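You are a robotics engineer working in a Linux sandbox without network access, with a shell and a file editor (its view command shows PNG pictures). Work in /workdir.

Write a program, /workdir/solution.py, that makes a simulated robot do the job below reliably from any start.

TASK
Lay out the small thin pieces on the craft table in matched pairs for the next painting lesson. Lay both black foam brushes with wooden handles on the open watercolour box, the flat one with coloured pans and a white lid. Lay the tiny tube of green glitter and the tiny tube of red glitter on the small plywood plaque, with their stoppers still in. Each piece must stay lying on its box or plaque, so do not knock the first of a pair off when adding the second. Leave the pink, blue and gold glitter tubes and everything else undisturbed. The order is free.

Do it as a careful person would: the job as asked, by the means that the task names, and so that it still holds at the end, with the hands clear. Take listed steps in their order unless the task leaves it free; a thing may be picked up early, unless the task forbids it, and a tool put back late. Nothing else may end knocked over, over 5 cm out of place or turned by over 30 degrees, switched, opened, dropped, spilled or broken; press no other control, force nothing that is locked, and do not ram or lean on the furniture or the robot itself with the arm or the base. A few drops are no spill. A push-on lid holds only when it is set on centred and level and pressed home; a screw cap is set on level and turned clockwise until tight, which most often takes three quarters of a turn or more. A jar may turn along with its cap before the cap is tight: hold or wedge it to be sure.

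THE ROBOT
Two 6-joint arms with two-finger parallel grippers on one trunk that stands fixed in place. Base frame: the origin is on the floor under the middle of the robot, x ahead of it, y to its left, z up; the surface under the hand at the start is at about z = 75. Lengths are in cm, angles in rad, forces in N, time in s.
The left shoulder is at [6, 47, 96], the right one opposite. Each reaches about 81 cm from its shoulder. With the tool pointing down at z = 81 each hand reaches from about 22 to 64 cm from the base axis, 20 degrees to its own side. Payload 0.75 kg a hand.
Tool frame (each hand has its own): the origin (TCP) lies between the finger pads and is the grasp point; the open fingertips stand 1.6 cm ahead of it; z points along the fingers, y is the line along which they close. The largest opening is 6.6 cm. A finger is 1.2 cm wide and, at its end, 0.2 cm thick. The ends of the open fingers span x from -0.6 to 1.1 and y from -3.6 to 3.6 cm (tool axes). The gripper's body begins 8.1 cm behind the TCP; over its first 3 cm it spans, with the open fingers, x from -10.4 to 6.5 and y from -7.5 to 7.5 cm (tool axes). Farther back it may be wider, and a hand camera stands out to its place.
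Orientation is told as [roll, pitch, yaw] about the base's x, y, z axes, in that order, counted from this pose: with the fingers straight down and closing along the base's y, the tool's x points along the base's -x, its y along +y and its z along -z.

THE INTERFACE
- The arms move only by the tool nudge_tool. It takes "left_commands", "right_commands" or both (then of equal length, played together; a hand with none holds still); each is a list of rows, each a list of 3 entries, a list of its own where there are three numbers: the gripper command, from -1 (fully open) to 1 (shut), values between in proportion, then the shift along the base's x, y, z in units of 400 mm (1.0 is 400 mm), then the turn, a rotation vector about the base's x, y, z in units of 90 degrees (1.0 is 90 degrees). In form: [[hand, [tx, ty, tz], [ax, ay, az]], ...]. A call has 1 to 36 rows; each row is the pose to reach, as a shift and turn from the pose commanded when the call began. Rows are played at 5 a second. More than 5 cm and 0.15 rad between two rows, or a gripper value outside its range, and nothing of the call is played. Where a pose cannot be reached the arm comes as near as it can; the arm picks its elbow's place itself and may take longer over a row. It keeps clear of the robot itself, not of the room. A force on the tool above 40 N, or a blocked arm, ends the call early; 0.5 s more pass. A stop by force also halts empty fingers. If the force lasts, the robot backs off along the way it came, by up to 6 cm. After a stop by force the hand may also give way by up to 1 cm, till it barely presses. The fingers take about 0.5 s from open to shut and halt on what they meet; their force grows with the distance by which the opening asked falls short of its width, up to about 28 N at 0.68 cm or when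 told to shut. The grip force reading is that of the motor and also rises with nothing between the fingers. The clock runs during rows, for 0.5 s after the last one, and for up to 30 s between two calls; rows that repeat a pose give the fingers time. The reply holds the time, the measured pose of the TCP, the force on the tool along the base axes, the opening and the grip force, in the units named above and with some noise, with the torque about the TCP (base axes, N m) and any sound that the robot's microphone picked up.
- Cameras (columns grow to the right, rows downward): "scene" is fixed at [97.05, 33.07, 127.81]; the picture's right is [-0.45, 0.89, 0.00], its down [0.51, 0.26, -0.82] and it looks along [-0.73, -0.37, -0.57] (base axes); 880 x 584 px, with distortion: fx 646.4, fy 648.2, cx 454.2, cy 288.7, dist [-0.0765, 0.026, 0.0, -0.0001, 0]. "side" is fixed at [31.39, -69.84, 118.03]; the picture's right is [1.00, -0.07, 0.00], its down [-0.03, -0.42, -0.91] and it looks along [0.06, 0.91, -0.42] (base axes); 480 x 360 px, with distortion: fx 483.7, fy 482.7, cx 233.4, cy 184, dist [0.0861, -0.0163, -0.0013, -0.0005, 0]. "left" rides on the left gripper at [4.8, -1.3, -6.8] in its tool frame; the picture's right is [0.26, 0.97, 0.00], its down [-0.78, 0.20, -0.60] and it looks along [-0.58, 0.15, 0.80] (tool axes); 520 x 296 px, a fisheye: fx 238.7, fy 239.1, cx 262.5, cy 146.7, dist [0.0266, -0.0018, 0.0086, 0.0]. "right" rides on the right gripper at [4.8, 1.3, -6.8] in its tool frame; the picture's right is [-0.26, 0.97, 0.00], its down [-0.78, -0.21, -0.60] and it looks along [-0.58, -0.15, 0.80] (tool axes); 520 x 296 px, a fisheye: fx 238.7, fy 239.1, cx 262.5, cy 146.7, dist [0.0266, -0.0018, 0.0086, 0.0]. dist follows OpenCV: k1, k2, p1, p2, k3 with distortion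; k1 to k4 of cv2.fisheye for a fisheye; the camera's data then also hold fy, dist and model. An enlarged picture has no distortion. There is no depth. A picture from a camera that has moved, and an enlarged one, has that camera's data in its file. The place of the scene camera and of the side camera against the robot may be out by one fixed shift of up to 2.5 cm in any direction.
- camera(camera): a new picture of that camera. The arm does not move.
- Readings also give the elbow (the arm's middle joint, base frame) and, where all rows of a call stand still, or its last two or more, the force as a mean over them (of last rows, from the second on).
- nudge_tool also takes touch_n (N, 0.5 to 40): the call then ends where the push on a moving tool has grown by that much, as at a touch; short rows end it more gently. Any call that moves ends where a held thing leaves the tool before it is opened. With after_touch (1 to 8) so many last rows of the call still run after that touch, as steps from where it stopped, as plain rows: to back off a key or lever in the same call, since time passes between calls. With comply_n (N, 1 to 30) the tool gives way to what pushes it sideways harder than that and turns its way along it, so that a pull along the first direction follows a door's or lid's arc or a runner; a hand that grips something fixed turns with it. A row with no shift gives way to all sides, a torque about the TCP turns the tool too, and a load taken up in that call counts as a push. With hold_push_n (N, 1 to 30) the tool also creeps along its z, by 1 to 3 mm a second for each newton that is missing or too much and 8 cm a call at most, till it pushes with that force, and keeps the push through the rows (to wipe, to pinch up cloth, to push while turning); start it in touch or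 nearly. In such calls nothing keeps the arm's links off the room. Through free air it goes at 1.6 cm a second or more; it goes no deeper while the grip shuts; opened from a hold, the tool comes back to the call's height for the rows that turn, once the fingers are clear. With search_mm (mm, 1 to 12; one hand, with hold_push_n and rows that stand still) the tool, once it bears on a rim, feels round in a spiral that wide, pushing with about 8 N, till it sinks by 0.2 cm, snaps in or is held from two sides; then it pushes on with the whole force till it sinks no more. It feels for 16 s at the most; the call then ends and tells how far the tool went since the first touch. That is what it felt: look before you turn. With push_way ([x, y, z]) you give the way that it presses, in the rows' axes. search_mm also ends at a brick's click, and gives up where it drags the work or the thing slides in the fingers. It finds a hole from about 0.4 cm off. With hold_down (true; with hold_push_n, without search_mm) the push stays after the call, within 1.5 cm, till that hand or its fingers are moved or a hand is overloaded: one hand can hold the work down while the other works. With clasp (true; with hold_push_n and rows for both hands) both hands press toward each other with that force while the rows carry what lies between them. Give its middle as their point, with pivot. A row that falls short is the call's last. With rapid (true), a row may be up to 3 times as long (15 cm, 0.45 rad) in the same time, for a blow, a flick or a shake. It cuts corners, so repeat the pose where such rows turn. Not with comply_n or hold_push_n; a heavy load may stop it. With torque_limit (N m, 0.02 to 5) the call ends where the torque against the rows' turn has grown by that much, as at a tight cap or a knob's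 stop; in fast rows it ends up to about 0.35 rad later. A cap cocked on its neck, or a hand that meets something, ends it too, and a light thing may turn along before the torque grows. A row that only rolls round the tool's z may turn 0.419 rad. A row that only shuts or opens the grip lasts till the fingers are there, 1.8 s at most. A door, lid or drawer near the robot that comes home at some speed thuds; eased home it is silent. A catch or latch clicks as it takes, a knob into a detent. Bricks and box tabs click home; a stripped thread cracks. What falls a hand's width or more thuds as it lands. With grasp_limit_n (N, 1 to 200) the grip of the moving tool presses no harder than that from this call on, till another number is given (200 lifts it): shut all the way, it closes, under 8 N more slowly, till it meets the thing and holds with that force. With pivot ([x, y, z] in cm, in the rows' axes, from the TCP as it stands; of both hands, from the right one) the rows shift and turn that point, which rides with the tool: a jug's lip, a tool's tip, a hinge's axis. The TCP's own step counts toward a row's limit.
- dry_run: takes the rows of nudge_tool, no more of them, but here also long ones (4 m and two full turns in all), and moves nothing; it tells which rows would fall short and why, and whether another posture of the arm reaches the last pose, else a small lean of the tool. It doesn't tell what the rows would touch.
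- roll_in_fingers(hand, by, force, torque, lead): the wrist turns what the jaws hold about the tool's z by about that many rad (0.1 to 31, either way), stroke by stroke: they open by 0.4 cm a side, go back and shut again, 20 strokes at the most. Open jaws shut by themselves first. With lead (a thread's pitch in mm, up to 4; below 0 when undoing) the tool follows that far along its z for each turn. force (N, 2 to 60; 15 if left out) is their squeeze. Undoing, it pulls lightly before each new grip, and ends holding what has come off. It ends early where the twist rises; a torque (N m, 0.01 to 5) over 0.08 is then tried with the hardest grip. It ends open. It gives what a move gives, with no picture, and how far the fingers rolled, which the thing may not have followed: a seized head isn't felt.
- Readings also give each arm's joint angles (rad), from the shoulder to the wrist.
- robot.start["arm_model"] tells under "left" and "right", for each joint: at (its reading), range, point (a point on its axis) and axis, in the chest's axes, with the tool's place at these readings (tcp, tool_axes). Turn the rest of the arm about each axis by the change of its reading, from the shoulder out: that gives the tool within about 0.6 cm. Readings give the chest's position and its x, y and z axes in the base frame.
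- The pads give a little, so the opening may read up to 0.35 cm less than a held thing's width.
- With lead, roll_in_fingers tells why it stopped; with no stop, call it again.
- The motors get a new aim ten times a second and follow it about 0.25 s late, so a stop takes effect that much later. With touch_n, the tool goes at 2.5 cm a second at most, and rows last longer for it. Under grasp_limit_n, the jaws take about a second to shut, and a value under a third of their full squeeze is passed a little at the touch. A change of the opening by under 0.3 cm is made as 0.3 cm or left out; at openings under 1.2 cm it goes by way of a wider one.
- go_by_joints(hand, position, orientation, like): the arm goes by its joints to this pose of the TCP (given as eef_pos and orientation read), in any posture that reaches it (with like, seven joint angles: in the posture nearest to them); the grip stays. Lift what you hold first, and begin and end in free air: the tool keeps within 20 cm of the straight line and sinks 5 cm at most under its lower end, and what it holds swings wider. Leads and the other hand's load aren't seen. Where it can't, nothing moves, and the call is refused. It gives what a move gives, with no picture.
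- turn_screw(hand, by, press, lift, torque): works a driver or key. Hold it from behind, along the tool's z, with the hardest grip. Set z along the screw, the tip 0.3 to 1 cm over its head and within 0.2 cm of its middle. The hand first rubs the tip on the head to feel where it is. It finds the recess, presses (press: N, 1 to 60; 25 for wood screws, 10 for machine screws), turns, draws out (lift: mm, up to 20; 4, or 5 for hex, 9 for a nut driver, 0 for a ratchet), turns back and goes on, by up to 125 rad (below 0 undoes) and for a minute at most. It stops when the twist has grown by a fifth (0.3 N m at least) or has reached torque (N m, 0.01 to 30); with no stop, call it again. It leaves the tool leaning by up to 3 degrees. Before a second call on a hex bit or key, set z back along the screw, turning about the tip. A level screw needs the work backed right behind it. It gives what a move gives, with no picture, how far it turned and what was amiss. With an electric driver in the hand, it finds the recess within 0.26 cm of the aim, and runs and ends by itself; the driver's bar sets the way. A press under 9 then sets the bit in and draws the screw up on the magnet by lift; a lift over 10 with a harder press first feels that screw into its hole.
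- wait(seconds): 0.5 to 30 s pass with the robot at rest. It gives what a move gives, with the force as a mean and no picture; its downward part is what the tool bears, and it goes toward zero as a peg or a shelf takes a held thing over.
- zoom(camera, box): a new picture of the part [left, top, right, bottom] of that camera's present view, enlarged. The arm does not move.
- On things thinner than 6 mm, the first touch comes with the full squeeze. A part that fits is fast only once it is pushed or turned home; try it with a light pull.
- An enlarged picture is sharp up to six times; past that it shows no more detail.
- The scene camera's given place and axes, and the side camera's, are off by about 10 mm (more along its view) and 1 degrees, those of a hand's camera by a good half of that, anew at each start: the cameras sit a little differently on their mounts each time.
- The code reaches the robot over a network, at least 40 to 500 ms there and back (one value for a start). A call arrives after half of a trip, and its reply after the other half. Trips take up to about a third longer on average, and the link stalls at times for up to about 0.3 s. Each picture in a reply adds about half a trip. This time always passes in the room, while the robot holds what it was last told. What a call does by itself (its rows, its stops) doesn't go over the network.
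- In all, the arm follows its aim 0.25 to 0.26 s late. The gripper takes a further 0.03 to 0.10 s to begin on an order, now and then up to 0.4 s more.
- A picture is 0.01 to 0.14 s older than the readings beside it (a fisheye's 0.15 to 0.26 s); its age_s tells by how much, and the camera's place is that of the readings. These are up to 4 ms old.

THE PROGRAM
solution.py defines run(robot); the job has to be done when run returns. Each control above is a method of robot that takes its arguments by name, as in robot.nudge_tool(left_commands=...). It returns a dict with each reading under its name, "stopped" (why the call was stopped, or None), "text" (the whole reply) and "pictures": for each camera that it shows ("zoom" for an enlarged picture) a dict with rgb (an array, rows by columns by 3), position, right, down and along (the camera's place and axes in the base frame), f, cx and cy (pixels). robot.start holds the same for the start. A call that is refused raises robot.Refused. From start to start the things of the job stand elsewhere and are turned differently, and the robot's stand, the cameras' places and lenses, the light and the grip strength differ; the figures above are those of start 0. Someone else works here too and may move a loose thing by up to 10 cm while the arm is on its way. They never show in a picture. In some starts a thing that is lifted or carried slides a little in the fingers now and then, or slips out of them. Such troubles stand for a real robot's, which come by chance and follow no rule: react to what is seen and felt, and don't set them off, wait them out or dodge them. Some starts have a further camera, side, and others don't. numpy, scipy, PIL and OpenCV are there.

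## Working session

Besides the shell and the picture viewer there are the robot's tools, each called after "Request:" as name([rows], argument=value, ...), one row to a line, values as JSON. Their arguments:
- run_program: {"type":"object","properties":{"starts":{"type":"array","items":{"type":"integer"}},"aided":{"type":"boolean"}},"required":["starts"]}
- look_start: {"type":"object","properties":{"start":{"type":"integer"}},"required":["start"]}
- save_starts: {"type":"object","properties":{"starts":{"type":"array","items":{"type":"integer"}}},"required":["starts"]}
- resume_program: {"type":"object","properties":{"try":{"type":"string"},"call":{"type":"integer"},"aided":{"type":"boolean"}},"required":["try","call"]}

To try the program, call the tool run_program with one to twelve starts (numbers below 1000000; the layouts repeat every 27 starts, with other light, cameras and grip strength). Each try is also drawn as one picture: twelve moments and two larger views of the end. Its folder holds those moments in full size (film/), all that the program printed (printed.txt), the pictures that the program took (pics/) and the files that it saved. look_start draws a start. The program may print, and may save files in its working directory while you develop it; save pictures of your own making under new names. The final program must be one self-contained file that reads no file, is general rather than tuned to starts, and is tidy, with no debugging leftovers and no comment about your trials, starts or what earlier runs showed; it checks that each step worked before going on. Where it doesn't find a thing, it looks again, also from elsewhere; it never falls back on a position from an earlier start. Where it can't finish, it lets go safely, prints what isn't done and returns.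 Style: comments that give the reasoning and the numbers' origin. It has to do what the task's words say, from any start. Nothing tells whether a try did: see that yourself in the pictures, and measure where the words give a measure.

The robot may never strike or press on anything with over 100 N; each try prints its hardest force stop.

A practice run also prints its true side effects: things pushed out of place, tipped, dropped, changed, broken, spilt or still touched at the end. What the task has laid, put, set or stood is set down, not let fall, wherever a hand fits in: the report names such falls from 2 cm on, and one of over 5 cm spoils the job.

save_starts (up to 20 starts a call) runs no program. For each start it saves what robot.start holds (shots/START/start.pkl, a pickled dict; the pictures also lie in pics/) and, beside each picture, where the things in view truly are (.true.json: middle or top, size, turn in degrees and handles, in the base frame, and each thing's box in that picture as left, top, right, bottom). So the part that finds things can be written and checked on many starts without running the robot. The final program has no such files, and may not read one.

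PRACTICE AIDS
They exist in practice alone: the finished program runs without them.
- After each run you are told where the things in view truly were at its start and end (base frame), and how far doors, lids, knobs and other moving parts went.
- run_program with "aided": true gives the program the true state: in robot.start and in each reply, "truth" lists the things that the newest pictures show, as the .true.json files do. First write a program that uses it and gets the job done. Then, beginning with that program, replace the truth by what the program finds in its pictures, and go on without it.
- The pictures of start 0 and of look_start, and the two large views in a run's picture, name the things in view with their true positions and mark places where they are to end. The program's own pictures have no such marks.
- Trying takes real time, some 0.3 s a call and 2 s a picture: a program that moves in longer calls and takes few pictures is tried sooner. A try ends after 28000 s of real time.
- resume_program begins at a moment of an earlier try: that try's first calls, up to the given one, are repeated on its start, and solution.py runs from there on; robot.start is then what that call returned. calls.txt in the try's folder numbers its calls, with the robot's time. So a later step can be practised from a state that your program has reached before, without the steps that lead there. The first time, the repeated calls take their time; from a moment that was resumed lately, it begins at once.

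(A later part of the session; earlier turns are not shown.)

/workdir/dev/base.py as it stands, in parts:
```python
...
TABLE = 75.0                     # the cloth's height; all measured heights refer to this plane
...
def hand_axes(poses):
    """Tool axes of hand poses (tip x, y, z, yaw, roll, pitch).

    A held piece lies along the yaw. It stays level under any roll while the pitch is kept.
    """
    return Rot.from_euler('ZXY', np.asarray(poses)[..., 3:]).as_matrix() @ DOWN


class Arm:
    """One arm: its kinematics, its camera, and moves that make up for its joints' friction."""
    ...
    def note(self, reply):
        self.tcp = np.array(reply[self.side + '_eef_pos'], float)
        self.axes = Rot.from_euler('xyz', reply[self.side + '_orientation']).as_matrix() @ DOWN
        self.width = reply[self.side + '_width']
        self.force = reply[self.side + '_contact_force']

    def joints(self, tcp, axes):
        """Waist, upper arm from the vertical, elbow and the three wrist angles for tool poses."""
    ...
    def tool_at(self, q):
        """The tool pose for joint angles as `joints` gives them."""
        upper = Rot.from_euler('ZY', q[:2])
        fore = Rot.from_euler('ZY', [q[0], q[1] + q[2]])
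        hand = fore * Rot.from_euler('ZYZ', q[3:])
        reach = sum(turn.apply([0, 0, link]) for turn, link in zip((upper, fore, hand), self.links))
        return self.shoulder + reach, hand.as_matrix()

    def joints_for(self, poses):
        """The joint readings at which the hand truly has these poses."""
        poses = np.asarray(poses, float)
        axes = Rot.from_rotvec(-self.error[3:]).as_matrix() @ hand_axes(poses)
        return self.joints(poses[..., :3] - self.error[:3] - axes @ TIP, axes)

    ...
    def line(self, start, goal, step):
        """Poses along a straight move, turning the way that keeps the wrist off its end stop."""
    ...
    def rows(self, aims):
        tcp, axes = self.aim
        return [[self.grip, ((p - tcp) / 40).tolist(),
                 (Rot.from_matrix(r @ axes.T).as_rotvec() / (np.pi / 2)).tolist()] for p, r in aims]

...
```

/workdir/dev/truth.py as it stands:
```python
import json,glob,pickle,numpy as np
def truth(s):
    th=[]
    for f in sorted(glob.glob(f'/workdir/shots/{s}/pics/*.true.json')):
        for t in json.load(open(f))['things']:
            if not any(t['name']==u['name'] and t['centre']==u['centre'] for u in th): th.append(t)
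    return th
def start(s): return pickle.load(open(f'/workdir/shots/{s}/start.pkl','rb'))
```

```bash
cd /workdir; cat runs/006_start0/printed.txt; sed -n 20,40p runs/006_start0/calls.txt | cut -c1-300
```

```text
left 0.36488405 [-0.6   0.2   0.33]
right 0.3969524 [ 0.24 -0.4   0.03]
[550, 343, 461, 435, 330, 504, 449] [-0.4  -1.48  0.24 -0.    0.02 -0.01]
[-0.08  0.53 -0.03] [ 3.45 -0.76 -3.73]
[ 0.07  0.32 -0.07] [ 2.7  -2.05 -3.24]
[-0.1   0.33 -0.07] [ 3.45 -1.55 -2.6 ]
[ 0.03 -0.21 -0.06] [-2.22  0.47  3.16]
[ 0.21 -0.32 -0.05] [-2.29 -0.78  2.86]
[-0.06 -0.13 -0.01] [-2.4  -0.14  2.4 ]
transfer glitter tube [39.7, -20.1, 75.6] [ 58.39 -17.02]
  go err [-0.25 -0.   -0.35] [-0.39  1.71  0.16] [-13.6, -10.0, 1.4] lead [ 0.61 -0.84  0.18 -1.84 -0.82  1.07]
  look h9 True (538, np.int64(482), np.float64(0.012301206136988568)) [-0.2  -0.01 -0.03] [-2.06  0.43  3.43]
  go err [-0.17 -0.16 -0.18] [0.39 0.75 0.27] [2.8, 2.6, 6.0] lead [ 0.93 -1.11  0.12 -2.59 -1.3   2.35]
  look h4 True (611, np.int64(557), np.float64(0.009181573693104551)) [-0.23  0.03 -0.03] [-1.98  0.51  3.63]
  go err [-0.07 -0.14  0.02] [0.14 0.03 0.04] [3.3, 1.0, 6.1] lead [ 1.03 -0.87 -0.26 -2.6  -1.22  2.64]
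  look h1.6 True (537, np.int64(493), np.float64(0.008950012584388675)) [-0.23  0.03 -0.01] [-1.93  0.53  3.72]
  go err [0.   0.07 0.02] [0.11 0.07 0.11] [-11.0, -9.2, 4.9] lead [ 0.95 -1.    0.05 -2.58 -1.56  2.68]
  look h0 True (316, np.int64(293), np.float64(0.011436661970497483)) [-0.24  0.04 -0.02] [-1.93  0.59  3.77]
  tip 0.14031298439121542
  width 1.09
  look held True (402, np.int64(374), np.float64(0.012694482358837593)) [-0.25  0.04 -0.04] [-1.91  0.56  3.73]
   truth [40.2, -20.3, 75.6] 47.0 89 [75.0, 76.3]
  go err [0.07 0.13 0.14] [-0.17 -0.31 -0.31] [0.9, 1.3, -10.1] lead [ 0.8  -0.74  0.01 -2.43 -1.25  2.22]
  look lifted True (603, np.int64(548), np.float64(0.008608420049163056)) [-0.22  0.02 -0.06] [-1.98  0.51  3.62]
   truth [40.1, -20.4, 79.4] 51.0 89 [78.7, 80.0]
  go err [-0.05 -0.07 -0.69] [-0.63  0.15 -2.27] [-29.8, -16.4, 2.0] lead [-0.15 -1.76  0.47  0.33 -1.2   0.26]
  look over True (436, np.int64(390), np.float64(0.015228438169165429)) [-0.41 -0.26 -0.03] [-2.78  0.29  2.32]
   truth [58.5, -17.4, 78.6] 142.0 92 [78.0, 79.3]
  width 1.09
STOP 31 stopped in row 5 (right hand): the force on the tool passed its limit at 40 N (the readings are from after the stop); the commanded pose is now the measured one
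  go err [0.37 0.16 1.61] [-0.55  1.71 -1.37] [-18.1, -10.0, -0.8] lead [-0.15 -1.76  0.47  0.33 -1.2   0.26]
  look p1 True (522, np.int64(473), np.float64(0.014196235787583934)) [-0.44 -0.25 -0.1 ] [-2.93  0.17  2.35]
STOP 33 stopped in row 8 (right hand): the force on the tool passed its limit at 40 N (the readings are from after the stop); the commanded pose is now the measured one
  go err [0.68 0.42 2.52] [-0.58  2.69 -0.17] [-18.4, -11.4, 0.0] lead [-0.15 -1.76  0.47  0.33 -1.2   0.26]
  look p0 True (529, np.int64(478), np.float64(0.01640622116111376)) [-0.46 -0.25 -0.11] [-2.89  0.17  2.38]
   truth [59.4, -16.7, 78.7] -142.0 89 [78.0, 79.4]
  tip 2.570631820957112
  look open True (474, np.int64(440), np.float64(0.01042301520907355)) [-0.45 -0.26 -0.12] [-2.83  0.19  2.42]
   truth [59.1, -17.0, 76.2] -161.0 89 [75.4, 77.1]
  go err [0.45 0.34 1.22] [-0.14  1.89  0.57] [5.4, 3.6, 5.6] lead [-0.17  0.81 -1.94  0.12  1.04  0.1 ]
  go err [ 0.14 -0.14  1.  ] [-0.4   0.98  0.05] [0.0, 0.2, -1.7] lead [-0.02  1.99 -1.94  0.31  1.04 -0.26]
  look after True (662, np.int64(611), np.float64(0.02715983857183929)) [0.24 0.13 2.49] [-0.59 -3.53  2.05]
   truth [59.1, -17.0, 76.2] -161.0 89 [75.4, 77.1]
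transfer glitter tube [40.6, -10.1, 75.6] [ 55.36 -18.06]
  go err [ 0.09  0.08 -0.43] [-0.07 -0.21 -0.73] [18.8, 15.9, -3.9] lead [-0.24  0.73 -0.65  0.92  0.29 -0.79]
  look h9 True (567, np.int64(526), np.float64(0.015867472013910894)) [-0.21 -0.43 -0.04] [-2.55 -0.35  3.22]
  go err [ 0.27 -0.04  0.31] [-0.14  0.5  -0.45] [14.2, 12.8, -3.2] lead [-0.28  0.85 -0.03  1.87 -0.32 -1.5 ]
  look h4 True (760, np.int64(701), np.float64(0.008820629027405553)) [-0.2  -0.39 -0.1 ] [-2.68 -0.33  3.31]
  go err [-0.27 -0.09 -0.25] [-0.17 -0.34 -0.41] [4.4, 1.7, 5.4] lead [-0.52  0.67 -0.32  2.02 -0.47 -2.02]
  look h1.6 True (610, np.int64(540), np.float64(0.009522846352285343)) [-0.22 -0.37 -0.06] [-2.56 -0.32  3.46]
  go err [-0.01  0.01 -0.04] [ 0.09 -0.06  0.12] [-13.2, -12.8, 6.3] lead [-0.47  0.63 -0.36  1.82 -0.37 -1.74]
  look h0 True (453, np.int64(419), np.float64(0.010749878319270266)) [-0.22 -0.36 -0.06] [-2.55 -0.22  3.49]
  tip 0.08838851549069204
  width 1.09
  look held True (380, np.int64(353), np.float64(0.013300933390512942)) [-0.23 -0.37 -0.1 ] [-2.61 -0.22  3.49]
   truth [41.0, -10.0, 75.6] -178.0 89 [74.9, 76.4]
  go err [ 0.13  0.02 -0.05] [ 0.12 -0.05 -0.09] [3.2, 2.4, -9.6] lead [-0.37  0.25  0.23  1.88 -0.7  -1.53]
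  look lifted True (619, np.int64(582), np.float64(0.008645086692028252)) [-0.21 -0.38 -0.15] [-2.67 -0.28  3.32]
   truth [41.1, -10.0, 79.3] 180.0 88 [78.5, 80.0]
  go err [-0.16  0.21 -0.34] [-0.01 -0.35  1.15] [-26.9, -14.3, 1.8] lead [-0.14 -0.09  0.01  0.35 -0.26 -0.85]
  look over True (551, np.int64(509), np.float64(0.012073979112849747)) [-0.32 -0.2  -0.1 ] [-2.6   0.27  2.94]
   truth [55.4, -17.7, 79.1] -164.0 90 [78.4, 79.8]
   truth [59.1, -17.0, 76.2] -161.0 89 [75.4, 77.1]
  width 1.09
  go err [-0.13 -0.12 -0.24] [ 0.4  -0.25  0.01] [-2.8, -2.3, 3.7] lead [-0.06 -0.09 -0.58  0.26  0.02 -0.22]
  look p1 True (464, np.int64(427), np.float64(0.014362998910749887)) [-0.31 -0.22 -0.09] [-2.65  0.28  3.01]
  go err [0.06 0.05 0.11] [0.01 0.32 0.14] [-17.5, -11.1, 4.8] lead [-0.05  0.19 -0.89  0.17  0.46 -0.16]
  look p0 True (386, np.int64(353), np.float64(0.017050527198989716)) [-0.31 -0.19 -0.08] [-2.64  0.27  3.01]
   truth [55.7, -18.0, 76.3] -169.0 88 [75.5, 77.0]
   truth [59.1, -17.0, 76.2] -161.0 89 [75.4, 77.1]
  tip 0.08995860879998363
  look open True (341, np.int64(310), np.float64(0.011754328985406393)) [-0.34 -0.2  -0.1 ] [-2.73  0.21  3.  ]
   truth [55.8, -17.9, 76.2] -168.0 89 [75.5, 77.0]
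   truth [59.1, -17.0, 76.2] -161.0 89 [75.4, 77.1]
  go err [-0.05  0.05 -0.04] [ 0.07 -0.05 -0.07] [-3.6, -2.8, -7.1] lead [-0.16  0.13 -0.87  0.25  0.42 -0.22]
  go err [ 0.2   0.12 -0.12] [-0.1   0.01 -0.13] [8.3, 5.5, -6.6] lead [-0.22 -0.87  0.78  0.42 -0.24 -0.47]
  look after True (728, np.int64(670), np.float64(0.010250636547778144)) [-0.34 -0.2  -0.2 ] [-2.79  0.29  2.7 ]
   truth [55.8, -17.9, 76.2] -167.0 89 [75.5, 77.0]
   truth [59.1, -17.0, 76.2] -161.0 89 [75.4, 77.1]
transfer foam brush [40.5, 1.9, 75.6] [56.1   9.95]
  go err [-0.52  0.01 -1.26] [ 0.12 -1.25  1.54] [-2.1, 3.6, 4.7] lead [-0.64 -0.85  0.23  2.15 -1.61 -1.68]
  look h9 True (651, np.int64(602), np.float64(0.015080722405621251)) [-0.3   0.07 -0.23] [ 2.74 -2.8  -3.46]
  go err [-0.29  0.28 -0.56] [-0.23 -0.37  0.65] [0.6, -3.0, 6.5] lead [-0.73 -1.15 -0.53  2.73 -1.5  -2.45]
  look h4 True (479, np.int64(440), np.float64(0.012938449531848336)) [-0.39  0.02 -0.22] [ 2.63 -2.64 -3.71]
  go err [ 0.13 -0.04  0.02] [-0.05 -0.    0.21] [-12.0, 14.7, 4.4] lead [-0.81 -1.52  0.31  2.58 -2.22 -2.42]
  look h1.6 True (336, np.int64(306), np.float64(0.016058064938787427)) [-0.4  -0.02 -0.26] [ 2.61 -2.56 -3.82]
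  go err [-0.09  0.26 -0.12] [ 0.07 -0.08  0.21] [-1.5, 2.4, 7.5] lead [-0.96 -1.28 -0.43  2.72 -2.01 -2.62]
  look h0 True (94, np.int64(86), np.float64(0.027836805159184793)) [-0.46 -0.02 -0.2 ] [ 2.59 -2.46 -3.85]
  tip 0.21913494311309023
  width 0.82
  look held True (45, np.int64(42), np.float64(0.05177776531060505)) [-0.47 -0.02 -0.23] [ 2.62 -2.69 -3.79]
   truth [40.8, 2.1, 75.6] -65.0 1 [74.9, 76.3]
  go err [ 0.02 -0.19 -0.04] [-0.    0.16 -0.  ] [2.4, -2.0, -8.7] lead [-0.74 -1.64  0.18  2.34 -2.17 -2.17]
  look lifted True (317, np.int64(282), np.float64(0.01856287361828537)) [-0.37  0.01 -0.24] [ 2.78 -2.5  -3.73]
   truth [40.9, 1.6, 79.2] -65.0 1 [78.5, 79.9]
  go err [ 0.03 -0.1  -0.1 ] [-0.07 -0.05 -0.91] [-10.3, 7.9, 2.9] lead [-0.44 -1.3  -0.94  1.49 -0.44 -1.42]
  look over True (134, np.int64(123), np.float64(0.07932983305369351)) [-0.37  0.02 -0.22] [ 3.6  -1.4  -3.33]
   truth [56.5, 9.7, 79.2] -3.0 11 [78.2, 80.1]
  width 0.82
  go err [-0.14 -0.02 -0.23] [ 0.19 -0.31  0.11] [2.6, -3.5, 4.6] lead [-0.43 -1.23 -1.7   1.94  0.34 -1.43]
  look p1 True (197, np.int64(181), np.float64(0.0341811336732496)) [-0.41 -0.02 -0.25] [ 3.51 -1.39 -3.44]
  go err [ 0.23 -0.07  0.15] [-0.27 -0.05 -0.66] [-20.6, 14.2, 2.9] lead [-0.39 -1.22 -1.51  1.5   0.84 -1.36]
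  look p0 True (129, np.int64(122), np.float64(0.0912610994383112)) [-0.41  0.04 -0.15] [ 3.72 -1.3  -3.61]
   truth [56.7, 9.7, 77.5] -4.0 11 [76.6, 78.4]
  tip 0.5422120096659824
  look open True (139, np.int64(128), np.float64(0.05438673621524936)) [-0.43 -0.02 -0.21] [ 3.7  -1.52 -3.41]
   truth [56.8, 9.9, 77.1] -4.0 5 [76.4, 77.9]
  go err [-0.16  0.14 -0.32] [0.11 0.15 0.5 ] [23.2, -15.6, -7.2] lead [-0.49 -1.41 -1.77  1.8   0.67 -1.62]
  go err [0.11 0.15 0.26] [ 0.43  0.07 -0.12] [13.9, -10.0, -4.8] lead [-0.6  -1.15 -1.65  1.42  0.35 -1.01]
  look after True (484, np.int64(439), np.float64(0.02167239165639647)) [-0.34  0.05 -0.22] [ 3.85 -1.53 -3.01]
   truth [56.8, 9.9, 77.1] -4.0 5 [76.4, 77.9]
transfer foam brush [38.0, 18.9, 75.6] [56.34 13.34]
  go err [ 0.15 -0.27  0.86] [-0.51 -0.84 -0.22] [14.0, -8.7, -3.8] lead [-0.98 -0.79  0.16  2.02 -2.5  -1.59]
  look h9 True (633, np.int64(564), np.float64(0.015523659892081747)) [-0.48  0.07 -0.3 ] [ 2.62 -1.95 -4.11]
  go err [-0.21  0.02 -0.03] [-0.49 -0.54  0.18] [3.4, -1.0, 6.3] lead [-1.09 -0.83  0.17  2.67 -3.27 -2.63]
  look h4 True (509, np.int64(469), np.float64(0.011393820063487761)) [-0.6  -0.03 -0.24] [ 2.36 -1.8  -4.5 ]
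  go err [-0.2   0.03 -0.01] [-0.18 -0.05  0.49] [3.3, -0.2, 6.1] lead [-0.82 -0.74  0.14  1.66 -3.5  -1.66]
  look h1.6 True (373, np.int64(345), np.float64(0.011011107511717765)) [-0.6  -0.1  -0.21] [ 2.23 -1.68 -4.69]
  go err [-0.01  0.06  0.04] [-0.07 -0.31  0.06] [1.8, -1.4, 5.8] lead [-1.06 -0.73  0.27  1.97 -3.5  -2.12]
  look h0 True (181, np.int64(174), np.float64(0.01622646871023079)) [-0.64 -0.17 -0.2 ] [ 2.11 -1.63 -4.72]
  tip 0.32439951947363
  width 0.78
  look held True (154, np.int64(135), np.float64(0.018443671277091275)) [-0.65 -0.14 -0.24] [ 2.19 -1.59 -4.76]
   truth [38.3, 18.9, 75.6] -72.0 0 [75.0, 76.3]
  go err [ 0.04 -0.19  0.15] [-0.02  0.19 -0.12] [-0.5, 1.4, -10.4] lead [-0.76 -0.61  0.51  1.58 -3.49 -1.51]
  look lifted True (423, np.int64(409), np.float64(0.01476663699010405)) [-0.56 -0.09 -0.25] [ 2.36 -1.75 -4.56]
   truth [38.5, 18.7, 79.5] -72.0 1 [78.8, 80.1]
  go err [-0.14 -0.25 -0.71] [-0.45 -0.55 -0.83] [-20.5, 15.5, 3.6] lead [-0.42 -0.39 -1.92  1.22 -0.07 -1.03]
  look over False (9, 0, 0) [-0.56 -0.09 -0.25] [ 2.36 -1.75 -4.56]
   truth [56.8, 9.9, 77.1] -4.0 5 [76.4, 77.9]
   truth [56.9, 13.0, 78.8] -3.0 1 [78.1, 79.5]
  width 0.78
  go err [-0.01 -0.12 -0.17] [-0.04 -0.3  -0.09] [-15.6, 10.2, 3.6] lead [-0.38 -0.48 -2.18  1.41  0.6  -0.99]
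  look p1 False (0, 0, 0) [-0.56 -0.09 -0.25] [ 2.36 -1.75 -4.56]
  go err [ 0.2  -0.1   0.17] [-0.36 -0.17 -0.48] [-9.9, 6.4, 4.3] lead [-0.39 -0.41 -2.01  1.28  1.03 -1.32]
  look p0 False (0, 0, 0) [-0.56 -0.09 -0.25] [ 2.36 -1.75 -4.56]
   truth [56.8, 9.9, 77.1] -4.0 5 [76.4, 77.9]
   truth [57.2, 13.1, 77.6] -3.0 4 [76.5, 78.7]
  tip 0.2877499354292836
  look open False (8, 0, 0) [-0.56 -0.09 -0.25] [ 2.36 -1.75 -4.56]
   truth [56.8, 9.9, 77.1] -4.0 5 [76.4, 77.9]
   truth [57.3, 13.0, 77.0] -5.0 1 [76.2, 77.7]
  go err [-0.06  0.05 -0.39] [0.08 0.03 0.36] [7.3, -5.9, -7.3] lead [-0.48 -0.91 -1.9   1.56  1.05 -1.42]
  go err [ 0.02  0.09 -0.23] [0.42 0.18 0.35] [-0.4, -0.4, -8.4] lead [-0.57 -1.49 -1.25  1.57  0.42 -1.09]
  look after True (295, np.int64(272), np.float64(0.03128408461668985)) [-0.19  0.15 -0.01] [ 3.73 -1.25 -2.84]
   truth [56.8, 9.9, 77.1] -4.0 5 [76.4, 77.9]
   truth [57.3, 13.0, 77.0] -5.0 1 [76.2, 77.7]
  go err [-0.16  0.05  0.02] [-0.27  0.1   0.16] [3.1, -1.3, 5.5] lead [-0.52 -0.36 -1.23  1.47 -0.19 -1.26]
  look t True (358, np.int64(342), np.float64(0.014144093974792195)) [-0.27  0.29 -0.13] [ 2.91 -0.8  -4.45]
  go err [ 0.14 -0.04  0.03] [-0.04 -0.1  -0.34] [-11.9, 9.1, 3.7] lead [-0.5  -0.34 -1.17  1.27  0.13 -1.16]
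  look t True (199, np.int64(185), np.float64(0.017796082317670693)) [-0.28  0.25 -0.11] [ 2.85 -0.7  -4.52]
touch 1.0 1.0485225049118725 77.75 [-11.9, 9.1, 3.7]
  go err [-0.16  0.1  -0.06] [0.03 0.13 0.04] [1.4, 0.1, 5.7] lead [-0.45 -0.18 -1.67  1.16  0.34 -1.01]
  look t True (117, np.int64(106), np.float64(0.023290578939436063)) [-0.3   0.25 -0.11] [ 2.86 -0.76 -4.51]
touch 0.4 0.34297637076245735 77.04 [1.4, 0.1, 5.7]
  go err [-0.02 -0.39  0.06] [-0.19 -0.38  0.06] [-13.8, 9.0, 3.1] lead [-0.12 -0.31 -1.22  1.71  0.26 -1.28]
  look t True (131, np.int64(119), np.float64(0.020647648828760207)) [-0.31  0.27 -0.15] [ 2.77 -0.45 -4.61]
touch 0.2 0.22022467216079633 76.96 [-13.8, 9.0, 3.1]
  go err [ 0.11  0.25 -0.01] [0.1  0.06 0.13] [12.1, -9.0, -8.4] lead [-0.57 -0.35 -1.2   1.77  0.08 -1.64]
  look t True (123, np.int64(117), np.float64(0.021815710895159365)) [-0.32  0.26 -0.14] [ 2.71 -0.43 -4.56]
touch 0.1 0.09814664617624658 76.83 [12.1, -9.0, -8.4]
  go err [-0.09  0.12 -0.  ] [ 0.14  0.28 -0.14] [2.9, -1.1, 5.7] lead [-0.45 -0.14 -1.6   1.24  0.23 -0.99]
  look t True (109, np.int64(98), np.float64(0.023737846854743273)) [-0.3   0.25 -0.12] [ 2.78 -0.41 -4.58]
touch 0 0.019316125542843565 76.73 [2.9, -1.1, 5.7]
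  go err [ 0.03 -0.12  0.12] [ 0.03 -0.34  0.16] [-14.0, 7.8, 5.9] lead [-0.53 -0.07 -1.38  1.86  0.01 -1.45]
  look t True (90, np.int64(84), np.float64(0.024843340630897392)) [-0.31  0.25 -0.13] [ 2.89 -0.6  -4.58]
touch -0.1 0.009263830442876042 76.73 [-14.0, 7.8, 5.9]
  go err [ 0.08 -0.13  0.2 ] [-0.39 -0.05 -0.3 ] [-15.2, 7.8, 11.7] lead [-0.34  0.17 -1.24  1.61 -0.04 -1.55]
  look t True (108, np.int64(97), np.float64(0.02365681250416461)) [-0.3   0.24 -0.12] [ 2.84 -0.6  -4.55]
touch -0.2 0.0026003503474640866 76.72 [-15.2, 7.8, 11.7]
  go err [ 0.14 -0.15  0.27] [ 0.32 -0.4  -0.33] [7.5, -6.4, 15.9] lead [-0.33  0.58 -1.2   1.81  0.13 -1.26]
  look t True (106, np.int64(100), np.float64(0.023594364541312588)) [-0.3   0.22 -0.12] [ 2.87 -0.55 -4.6 ]
touch -0.3 -0.022322606221749197 76.69 [7.5, -6.4, 15.9]
20 46.7 s nudge_tool
21 47.0 s zoom
22 50.3 s nudge_tool
23 50.5 s zoom
24 53.4 s nudge_tool
25 53.6 s zoom
26 56.4 s nudge_tool
27 56.7 s zoom
28 64.7 s nudge_tool
29 65.8 s nudge_tool
30 66.2 s zoom
31 68.9 s nudge_tool
32 69.2 s zoom
33 72.5 s nudge_tool
34 72.7 s zoom
35 75.4 s nudge_tool
36 75.7 s zoom
37 78.7 s nudge_tool
38 80.7 s nudge_tool
39 81.0 s zoom
40 86.0 s nudge_tool
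```

View /workdir/runs/006_start0/film.png

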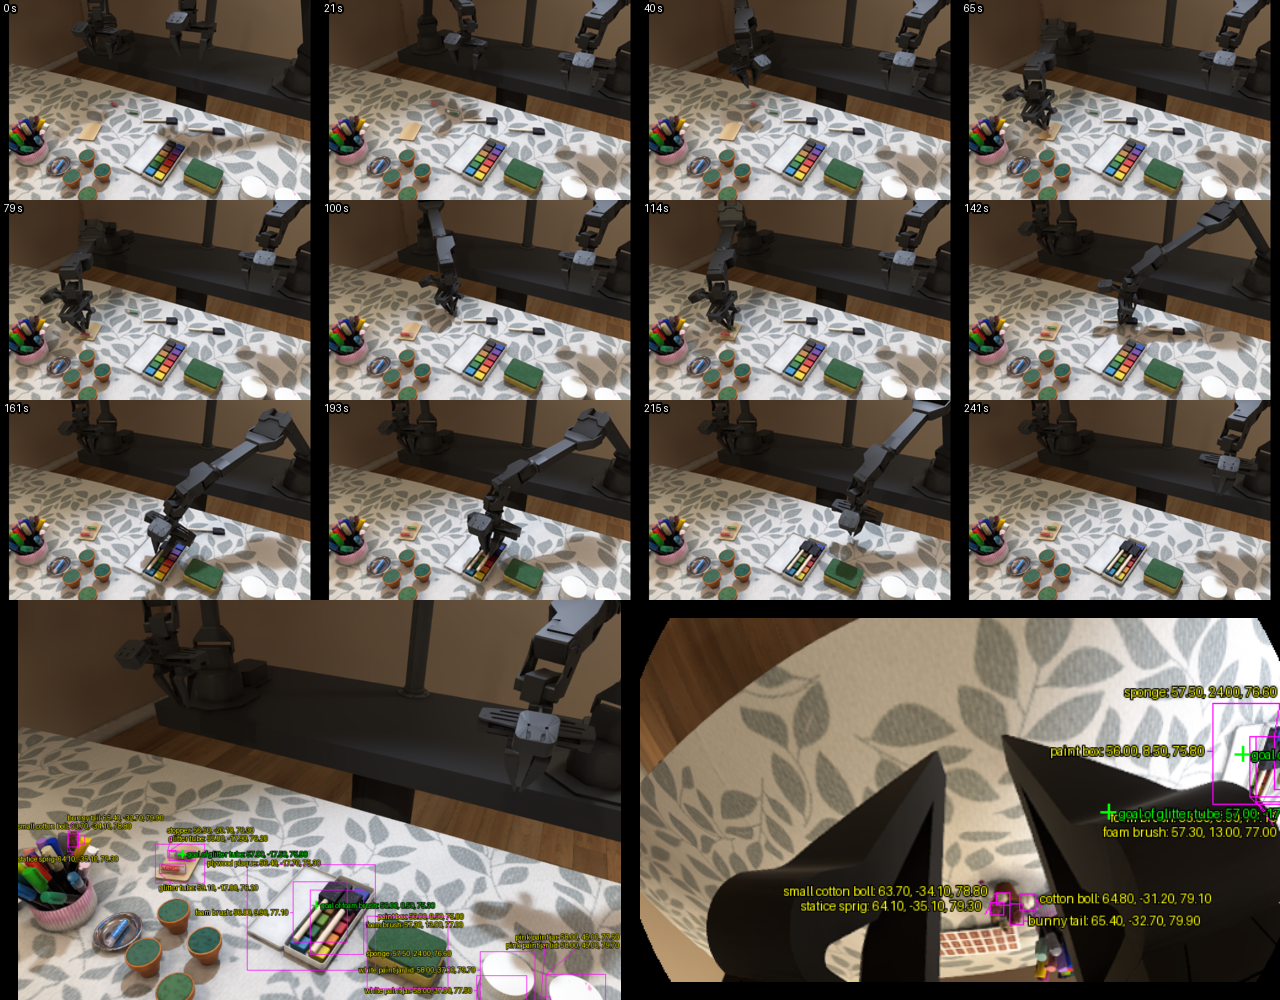

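```bash
cd /workdir; cat > dev/ident.py <<'EOF'

import pickle
def run(robot):
    arms={s:Arm(robot,s) for s in('left','right')}
    rng=np.random.default_rng(5); LOG=[]
    cur={s:a.pose for s,a in arms.items()}
    for k in range(45):
        plan={}
        for s,a in arms.items():
            while True:
                if k%3==0: g=np.array([rng.uniform(30,56),a.sign*rng.uniform(16,32),TABLE+rng.uniform(7,12),rng.uniform(-2.2,2.2)-a.sign*.6,rng.uniform(-.3,.3),rng.uniform(-.4,.4)])
                else: g=cur[s]+rng.normal(size=6)*[2,2,1.5,.1,.06,.06]; g[2]=np.clip(g[2],TABLE+7,TABLE+14); g[1]=a.sign*max(15,g[1]*a.sign)
                L=a.line(cur[s],g,2.5); Q=a.joints_for(L)
                d=np.linalg.norm(L[:,:3]-hand_axes(L)[:,:,2]*21.6-a.shoulder,axis=1)
                if d.max()<57.5 and abs(Q[:,5]).max()<2.7 and Q[:,4].min()>.35 and g[0]>28: break
            plan[s]=Q; cur[s]=L[-1]
        n=max(len(q) for q in plan.values())+1
        aims={s:[arms[s].tool_at(plan[s][min(i,len(plan[s])-1)]) for i in range(n)] for s in arms}
        before={s:a.joints(a.tcp,a.axes) for s,a in arms.items()}
        for f in range(0,n,34):
            rep=robot.nudge_tool(**{s+'_commands':arms[s].rows(aims[s][f:f+34]) for s in arms})
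            for s,a in arms.items(): a.note(rep); a.aim=aims[s][f:f+34][-1]
            if rep['stopped']:
                print(rep['stopped'])
                for a in arms.values(): a.aim=a.tcp,a.axes
        for s,a in arms.items(): LOG.append((s,before[s],plan[s],a.joints(a.tcp,a.axes),rep[s+'_joint angles'],a.force,rep[s+'_ft_torque'],rep['stopped']))
    pickle.dump(LOG,open('log.pkl','wb'))
EOF
cat dev/base.py dev/ident.py > solution.py
```

```text
(no output)
```

Request:
run_program(starts=[0,27], aided=true)

```text
start 0: the program ran to its end; ended at 128 s after 47 calls; force stops 0; side effects: none; picture: runs/007_start0/film.png
truly, at the start (base frame, cm): foam brush middle [40.5, 1.9, 75.6], turned -65.0 degrees; paint box middle [56.0, 8.5, 75.8], turned 176.0 degrees; foam brush middle [38.0, 18.9, 75.6], turned -72.0 degrees; glitter tube middle [40.6, -10.1, 75.6], turned -170.0 degrees; plywood plaque middle [56.4, -17.7, 75.3], turned -161.0 degrees; glitter tube middle [39.7, -20.1, 75.6], turned 165.0 degrees; stopper middle [39.3, -22.4, 75.7], turned 165.0 degrees; stopper middle [41.3, -12.3, 75.7], turned -170.0 degrees; lemon yellow marker cap middle [68.0, -25.7, 83.8], turned -175.0 degrees; small cotton boll middle [63.7, -34.1, 78.8], turned 180.0 degrees; cotton boll middle [64.8, -31.2, 79.1], turned -180.0 degrees; statice sprig middle [64.1, -35.1, 79.3], turned 180.0 degrees; bunny tail middle [65.4, -32.7, 79.9], turned -180.0 degrees; white marker cap middle [68.7, -23.1, 83.9], turned 165.0 degrees; grey marker cap middle [69.3, -28.6, 84.5], turned -116.0 degrees; seed head middle [65.6, -35.4, 79.4], turned 180.0 degrees
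truly, at the end (base frame, cm): foam brush middle [40.5, 1.9, 75.6], turned -65.0 degrees; paint box middle [56.0, 8.5, 75.8], turned 176.0 degrees; foam brush middle [38.0, 18.9, 75.6], turned -72.0 degrees; glitter tube middle [40.6, -10.1, 75.6], turned -170.0 degrees; plywood plaque middle [56.4, -17.7, 75.3], turned -161.0 degrees; glitter tube middle [39.7, -20.1, 75.6], turned 165.0 degrees; white paint jar lid middle [58.0, 37.0, 79.7], turned -90.0 degrees; white paint jar middle [58.0, 37.0, 77.5], turned -90.0 degrees; stopper middle [39.3, -22.4, 75.7], turned 165.0 degrees; small cotton boll middle [63.7, -34.1, 78.8], turned 180.0 degrees; cotton boll middle [64.8, -31.2, 79.1], turned -180.0 degrees; sponge middle [57.5, 24.0, 76.6]; pink paint jar lid middle [58.0, 45.0, 79.7], turned -90.0 degrees; statice sprig middle [64.1, -35.1, 79.3], turned 180.0 degrees; bunny tail middle [65.4, -32.7, 79.9], turned -180.0 degrees; lemon yellow marker cap middle [68.0, -25.7, 83.8], turned -175.0 degrees

start 27: the program ran to its end; ended at 124 s after 47 calls; force stops 0; side effects: none; picture: runs/007_start27/film.png
truly, at the start (base frame, cm): foam brush middle [40.5, 1.9, 75.6], turned -65.0 degrees; paint box middle [56.0, 8.5, 75.8], turned 176.0 degrees; foam brush middle [38.0, 18.9, 75.6], turned -72.0 degrees; glitter tube middle [40.6, -10.1, 75.6], turned -170.0 degrees; plywood plaque middle [56.4, -17.7, 75.3], turned -161.0 degrees; glitter tube middle [39.7, -20.2, 75.6], turned 165.0 degrees; stopper middle [41.3, -12.3, 75.7], turned -170.0 degrees; stopper middle [39.3, -22.4, 75.7], turned 165.0 degrees; sponge middle [57.5, 24.0, 76.6]; white paint jar lid middle [58.0, 37.0, 79.7], turned -90.0 degrees; lemon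 yellow marker cap middle [68.0, -25.7, 83.8], turned -175.0 degrees; white marker cap middle [68.7, -23.1, 83.9], turned 165.0 degrees; white paint jar middle [58.0, 37.0, 77.5], turned -90.0 degrees; clay-filled pot middle [70.0, -0.8, 77.0], turned 180.0 degrees; cotton boll middle [64.8, -31.3, 79.1], turned 180.0 degrees; grey marker cap middle [69.3, -28.6, 84.5], turned -116.0 degrees
truly, at the end (base frame, cm): foam brush middle [40.5, 1.9, 75.6], turned -65.0 degrees; paint box middle [56.0, 8.5, 75.8], turned 176.0 degrees; foam brush middle [38.0, 18.9, 75.6], turned -72.0 degrees; glitter tube middle [40.6, -10.1, 75.6], turned -170.0 degrees; plywood plaque middle [56.4, -17.7, 75.3], turned -161.0 degrees; glitter tube middle [39.7, -20.2, 75.6], turned 165.0 degrees; white paint jar lid middle [58.0, 37.0, 79.7], turned -90.0 degrees; white paint jar middle [58.0, 37.0, 77.5], turned -90.0 degrees; stopper middle [39.3, -22.4, 75.7], turned 165.0 degrees; small cotton boll middle [63.7, -34.1, 78.8], turned 180.0 degrees; sponge middle [57.5, 24.0, 76.6]; cotton boll middle [64.8, -31.3, 79.1], turned 180.0 degrees; pink paint jar lid middle [58.0, 45.0, 79.7], turned -90.0 degrees; statice sprig middle [64.1, -35.1, 79.3], turned 180.0 degrees; bunny tail middle [65.4, -32.7, 79.9], turned 180.0 degrees; lemon yellow marker cap middle [68.0, -25.7, 83.8], turned -175.0 degrees
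```

```bash
cd /workdir; cat > dev/fit1.py <<'EOF'
import pickle,sys,numpy as np
sys.path.insert(0,'dev')
from base import *
from truth import start
np.set_printoptions(precision=2,suppress=True,linewidth=200)
class R: pass
for st in (0,27):
  r=R(); r.start=start(st)
  LOG=pickle.load(open(f'runs/007_start{st}/log.pkl','rb'))
  for side in('left','right'):
    a=Arm(r,side); L=[l for l in LOG if l[0]==side]
    print(st,side)
    rows=[]
    for s,b,plan,q,ja,F,T,stop in L:
        aim=plan[-1]; prev=plan[max(-len(plan),-3)] if len(plan)>1 else b
        rows.append((aim,q,q-b,aim-prev,ja,F))
    if st==0 and side=='left':
        for aim,q,mv,last,ja,F in rows: print(aim,(aim-q)*100,mv*100,np.array(ja),F)
EOF
python dev/fit1.py
```

```text
0 left
[-0.31  0.93  0.94 -0.18  1.49  1.25] [-0.78 -0.46  1.66  2.12 -3.97 -0.25] [ 62.47  33.44  -4.51 -19.96  -5.1  218.13] [ 0.3   0.74  0.    1.12  0.2   1.53 -1.25] [-18.6, 5.4, 0.6]
[-0.25  0.84  1.1  -0.19  1.45  1.49] [-0.38 -4.81  2.91  1.28 -4.51  0.07] [ 5.62 -4.46 14.5  -0.66 -3.13 23.35] [ 0.25  0.69  0.    1.27  0.2   1.5  -1.49] [22.7, -5.9, -4.4]
[-0.21  0.94  1.02 -0.19  1.5   1.54] [-0.34 -0.35  1.06  1.36 -3.97  0.02] [ 3.76  5.36 -6.07  0.36  4.43  5.38] [ 0.21  0.75  0.    1.21  0.2   1.54 -1.54] [-20.9, 4.0, 1.5]
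[-0.44  1.05  0.78 -0.18  1.48 -0.68] [-0.56  2.88 -4.23  0.52  2.08 -1.04] [ -22.7     7.53  -18.72    1.64   -8.94 -221.2 ] [0.44 0.82 0.   1.02 0.18 1.46 0.67] [-22.6, 10.6, 0.8]
[-0.49  1.01  0.79 -0.09  1.49 -0.63] [-0.6  -0.51 -3.38  0.88  1.64  0.03] [-4.82  0.07 -0.63  8.26  1.85  3.65] [0.49 0.82 0.   1.01 0.1  1.47 0.64] [-5.7, 3.0, -5.9]
[-0.48  1.09  0.68 -0.01  1.55 -0.64] [-0.02  3.11 -4.41  1.15  2.   -0.13] [ 0.43  3.72 -9.84  7.87  6.1  -0.04] [0.48 0.86 0.   0.91 0.02 1.54 0.64] [-25.3, 12.5, -1.2]
[-0.39  0.64  1.46 -0.23  1.31 -1.67] [ 0.9  -1.41 -0.47 -2.1  -0.47  0.7 ] [   8.23  -40.06   74.44  -18.62  -21.92 -103.94] [0.4  0.46 0.   1.66 0.21 1.31 1.67] [16.1, -7.2, -3.9]
[-0.4   0.6   1.6  -0.2   1.22 -1.64] [ 0.5  -0.93 -0.32 -1.32 -1.03  1.98] [-0.96 -4.45 13.38  1.91 -8.26  1.64] [0.41 0.41 0.   1.79 0.19 1.23 1.66] [15.8, -5.9, -4.2]
[-0.42  0.57  1.66 -0.16  1.15 -1.61] [ 0.35 -0.79 -0.37 -1.01 -1.09  1.57] [-1.85 -3.2   6.72  3.83 -7.19  2.71] [0.43 0.38 0.   1.86 0.15 1.16 1.63] [15.4, -6.9, -4.9]
[-0.46  0.48  1.62  0.    1.17  0.22] [-1.06 -1.12 -0.48  2.3  -1.53 -1.29] [ -2.3   -8.54  -3.7   13.34   2.61 186.83] [ 0.45  0.3   0.    1.82  0.02  1.19 -0.24] [1.7, -1.1, -6.9]
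[-0.43  0.51  1.56  0.02  1.22  0.07] [-0.74  1.42 -1.12  2.09 -0.82 -2.38] [  3.1   -0.06  -5.95   2.06   3.8  -14.77] [ 0.42  0.3   0.    1.76 -0.    1.23 -0.09] [-11.4, 5.2, -2.3]
[-0.45  0.57  1.4  -0.06  1.39 -0.03] [-1.19  1.71 -0.78  1.45 -0.85 -1.95] [ -1.54   6.47 -16.33  -8.05  17.39  -9.89] [0.44 0.36 0.   1.6  0.08 1.4  0.01] [-14.4, 7.3, -1.7]
[-0.68  0.2   2.14 -0.1   0.51 -1.46] [ 1.33  0.92 -0.66 -3.85 -1.15  5.06] [ -26.31  -36.6    74.23    1.33  -87.29 -150.21] [ 0.7  -0.    0.    2.34  0.07  0.53  1.51] [9.2, -5.0, -5.6]
[-0.42  0.07  2.19 -0.5   0.69 -0.84] [ 0.97  1.15 -0.03 -2.49 -0.3   3.96] [ 26.71 -12.91   3.76 -40.77  16.36  63.12] [ 0.43 -0.13  0.    2.38  0.48  0.69  0.88] [12.3, -6.5, -5.4]
[-0.54 -0.06  2.29 -0.25  0.58 -1.33] [ 0.82  1.07  0.26 -3.36 -1.59  3.82] [-11.35 -12.86   9.94  25.46  -8.99 -48.51] [ 0.55 -0.26  0.    2.48  0.22  0.6   1.37] [12.4, -5.6, -2.7]
[-0.83  0.74  1.35  0.02  1.47 -0.73] [-0.32  2.85 -2.22  0.66  0.56  0.18] [-27.89  77.99 -91.55  23.25  86.83  63.76] [ 0.82  0.52  0.    1.57 -0.01  1.47  0.73] [-10.2, 11.9, 1.0]
[-0.91  0.85  1.19  0.11  1.63 -0.84] [-0.2   3.14 -2.66  0.58  0.95 -0.54] [ -8.23  10.89 -15.66   8.81  15.32 -10.66] [ 0.91  0.63  0.    1.41 -0.1   1.62  0.83] [-10.7, 14.9, 0.7]
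[-0.91  0.95  1.05  0.1   1.63 -0.93] [-0.1   3.12 -3.13 -0.1   0.84 -0.47] [ -0.27   9.7  -13.22  -0.37  -0.25  -8.64] [ 0.91  0.73  0.    1.28 -0.1   1.62  0.92] [-12.2, 16.4, 1.5]
[-0.88  0.45  1.68  0.26  1.11  1.3 ] [-0.73 -3.2   3.5   2.93 -5.07 -1.97] [  3.24 -43.72  56.49  12.95 -45.34 223.88] [ 0.88  0.29  0.    1.84 -0.23  1.16 -1.32] [10.6, -12.4, -4.6]
[-0.96  0.41  1.77  0.27  1.1   1.25] [-1.37 -3.03  3.17  2.89 -4.84 -2.94] [-6.77 -4.17  8.91  1.25 -1.47 -3.92] [ 0.94  0.24  0.    1.93 -0.24  1.15 -1.28] [8.2, -11.5, -4.7]
[-0.92  0.35  1.86  0.24  0.99  1.22] [-1.   -2.56  2.95  3.01 -5.32 -4.29] [  3.25  -6.15   9.16  -2.57 -10.24  -1.58] [ 0.91  0.18  0.    2.02 -0.22  1.04 -1.26] [9.8, -13.2, -4.3]
[-0.48  0.58  1.47 -0.22  1.13  1.84] [-0.38  0.02  2.3   0.43 -5.59  0.01] [ 43.09  20.5  -38.31 -43.91  13.42  57.72] [ 0.48  0.39  0.    1.64  0.22  1.18 -1.84] [-14.7, 7.1, -0.5]
[-0.53  0.59  1.42 -0.25  1.24  1.86] [-0.72 -0.3   1.94 -0.05 -5.    0.52] [-4.13  0.83 -4.26 -2.73 10.43  1.02] [ 0.52  0.4   0.    1.59  0.25  1.29 -1.85] [-13.8, 9.1, -0.6]
[-0.53  0.65  1.35 -0.2   1.22  1.91] [-0.37 -0.15  1.75  0.48 -5.9   0.41] [-0.26  5.69 -6.53  4.74 -1.12  5.08] [ 0.53  0.45  0.    1.53  0.2   1.27 -1.9 ] [-12.7, 6.3, 0.7]
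[-0.42  1.08  0.71  0.05  1.44 -1.18] [ 0.34  2.89 -4.44 -0.76  2.31 -0.65] [  10.31   40.37  -58.57   25.9    14.52 -307.6 ] [ 0.42  0.86  0.    0.94 -0.05  1.42  1.18] [-25.3, 12.2, -0.2]
[-0.42  0.96  0.95  0.02  1.25 -1.27] [-0.02 -2.03 -1.97 -0.66  1.    0.07] [  0.06  -7.21  21.72  -2.26 -18.27  -9.76] [ 0.42  0.79  0.    1.16 -0.03  1.24  1.27] [25.0, -10.1, -4.6]
[-0.48  0.84  1.17  0.09  1.09 -1.21] [-0.13 -1.43 -2.59 -0.55  1.41  0.53] [ -5.63 -12.65  23.26   6.76 -16.6    5.84] [ 0.48  0.66  0.    1.39 -0.1   1.07  1.21] [20.1, -10.5, -5.5]
[-1.06  0.48  1.83  0.51  0.93  0.7 ] [-1.24 -1.76  1.97  4.16 -3.32 -4.08] [-56.93 -36.03  61.48  37.26 -10.42 195.43] [ 1.04  0.3   0.    2.01 -0.47  0.97 -0.74] [7.8, -13.0, -5.5]
[-1.05  0.56  1.76  0.49  1.    0.65] [-1.02  1.88  0.45  3.7  -2.76 -5.  ] [ 0.95  4.35 -5.5  -1.88  5.75 -3.78] [ 1.04  0.34  0.    1.95 -0.45  1.03 -0.7 ] [-7.1, 12.5, 1.8]
[-1.04  0.51  1.87  0.55  1.    0.47] [-1.17 -1.15  1.21  4.05 -2.23 -4.99] [  0.59  -1.31   9.35   5.36  -0.23 -17.83] [ 1.03  0.33  0.    2.05 -0.51  1.02 -0.53] [7.7, -13.3, -7.3]
[-0.53  0.89  1.05 -0.09  0.99  0.17] [-0.94  1.79 -1.76  2.85 -1.62 -2.94] [ 51.28  34.54 -78.99 -62.36  -1.68 -32.73] [ 0.52  0.68  0.    1.26  0.12  1.   -0.2 ] [-16.6, 9.8, 1.4]
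[-0.47  0.88  1.02 -0.13  1.02  0.21] [-0.61  0.83 -2.47  2.12 -0.   -2.  ] [ 5.12 -0.02 -2.13 -3.28  1.9   3.44] [ 0.47  0.68  0.    1.24  0.15  1.03 -0.23] [-14.4, 6.7, -2.4]
[-0.5   0.91  1.   -0.15  0.91  0.26] [-0.95  1.48 -1.47  2.48 -1.56 -1.7 ] [-2.17  2.44 -2.74 -2.75 -9.54  4.09] [ 0.49  0.7   0.    1.21  0.18  0.93 -0.27] [-15.8, 9.2, 2.5]
[-0.81  0.34  1.85  0.36  0.86  1.  ] [-1.69 -2.43  3.21  4.72 -5.08 -4.79] [-30.4  -53.29  80.41  49.42  -1.59  77.33] [ 0.79  0.17  0.    2.01 -0.32  0.92 -1.04] [11.7, -11.2, -3.7]
[-0.91  0.33  1.81  0.4   0.99  0.8 ] [-1.24 -1.51  0.13  3.61 -2.53 -3.98] [-10.85  -1.27  -0.51   4.64  10.29 -20.2 ] [ 0.9   0.15  0.    2.01 -0.36  1.02 -0.84] [1.1, 0.0, -10.0]
[-0.84  0.24  2.01  0.46  0.79  0.84] [-1.05 -1.47  2.58  4.97 -4.4  -5.56] [  7.17  -9.5   17.32   5.1  -18.28   5.15] [ 0.83  0.06  0.    2.18 -0.41  0.83 -0.9 ] [9.8, -12.4, -3.3]
[-0.56  0.55  1.69  0.29  0.78 -0.04] [-0.5   2.76 -1.51  3.15 -1.2  -3.79] [ 27.22  26.51 -28.02 -15.81  -4.47 -90.04] [ 0.56  0.32  0.    1.9  -0.26  0.79  0.01] [-8.7, 5.4, 3.8]
[-0.61  0.52  1.71  0.34  0.81 -0.09] [-1.2   0.12  0.24  4.11 -0.87 -4.41] [-4.3  -0.08  0.51  4.25  3.51 -4.22] [ 0.6   0.32  0.    1.91 -0.3   0.83  0.05] [8.9, -4.4, -3.7]
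[-0.55  0.57  1.59  0.36  0.88  0.06] [-0.67  2.32 -1.11  3.74 -0.35 -3.18] [  5.85   3.06 -11.5    2.73   6.48  14.08] [ 0.54  0.35  0.    1.79 -0.33  0.89 -0.09] [-12.9, 7.7, 0.7]
[-0.62  0.83  1.02 -0.04  1.25  0.16] [-0.69  1.3  -0.97  1.83 -1.15 -1.6 ] [ -6.99  27.05 -56.56 -38.31  37.35   8.53] [ 0.61  0.62  0.    1.23  0.06  1.26 -0.18] [-16.0, 10.7, -1.6]
[-0.56  0.64  1.37 -0.11  1.05  0.26] [-0.53 -2.66  0.41  2.21 -1.79 -1.45] [  5.34 -15.03  33.29  -7.65 -19.11   9.62] [ 0.56  0.47  0.    1.56  0.13  1.07 -0.28] [16.9, -10.8, -3.2]
[-0.59  0.65  1.29 -0.02  1.19  0.05] [-0.76 -1.6  -1.02  2.3  -0.79 -1.62] [ -2.59  -0.12  -6.72   9.47  12.23 -20.49] [ 0.58  0.47  0.    1.49  0.04  1.2  -0.07] [-3.3, 3.5, -6.1]
[-0.63  0.56  1.61  0.42  1.05 -1.56] [-0.    2.77 -1.65 -0.3   0.06 -0.85] [  -4.68  -13.76   32.56   45.7   -14.09 -162.28] [ 0.63  0.34  0.    1.82 -0.42  1.05  1.55] [-8.5, 6.8, 1.8]
[-0.55  0.59  1.6   0.47  1.01 -1.55] [ 0.27  2.83 -1.91 -0.59  0.76  0.63] [ 8.26  2.87  0.14  5.75 -4.76  0.1 ] [ 0.55  0.36  0.    1.82 -0.48  1.    1.55] [-0.6, -0.8, 5.7]
[-0.49  0.61  1.57  0.48  0.96 -1.48] [ 0.3   2.84 -2.92 -0.83  0.62  0.56] [ 5.48  1.81 -2.55  0.81 -4.97  6.59] [ 0.49  0.38  0.    1.79 -0.48  0.95  1.48] [-9.5, 3.3, 3.3]
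0 right
27 left
27 right
```

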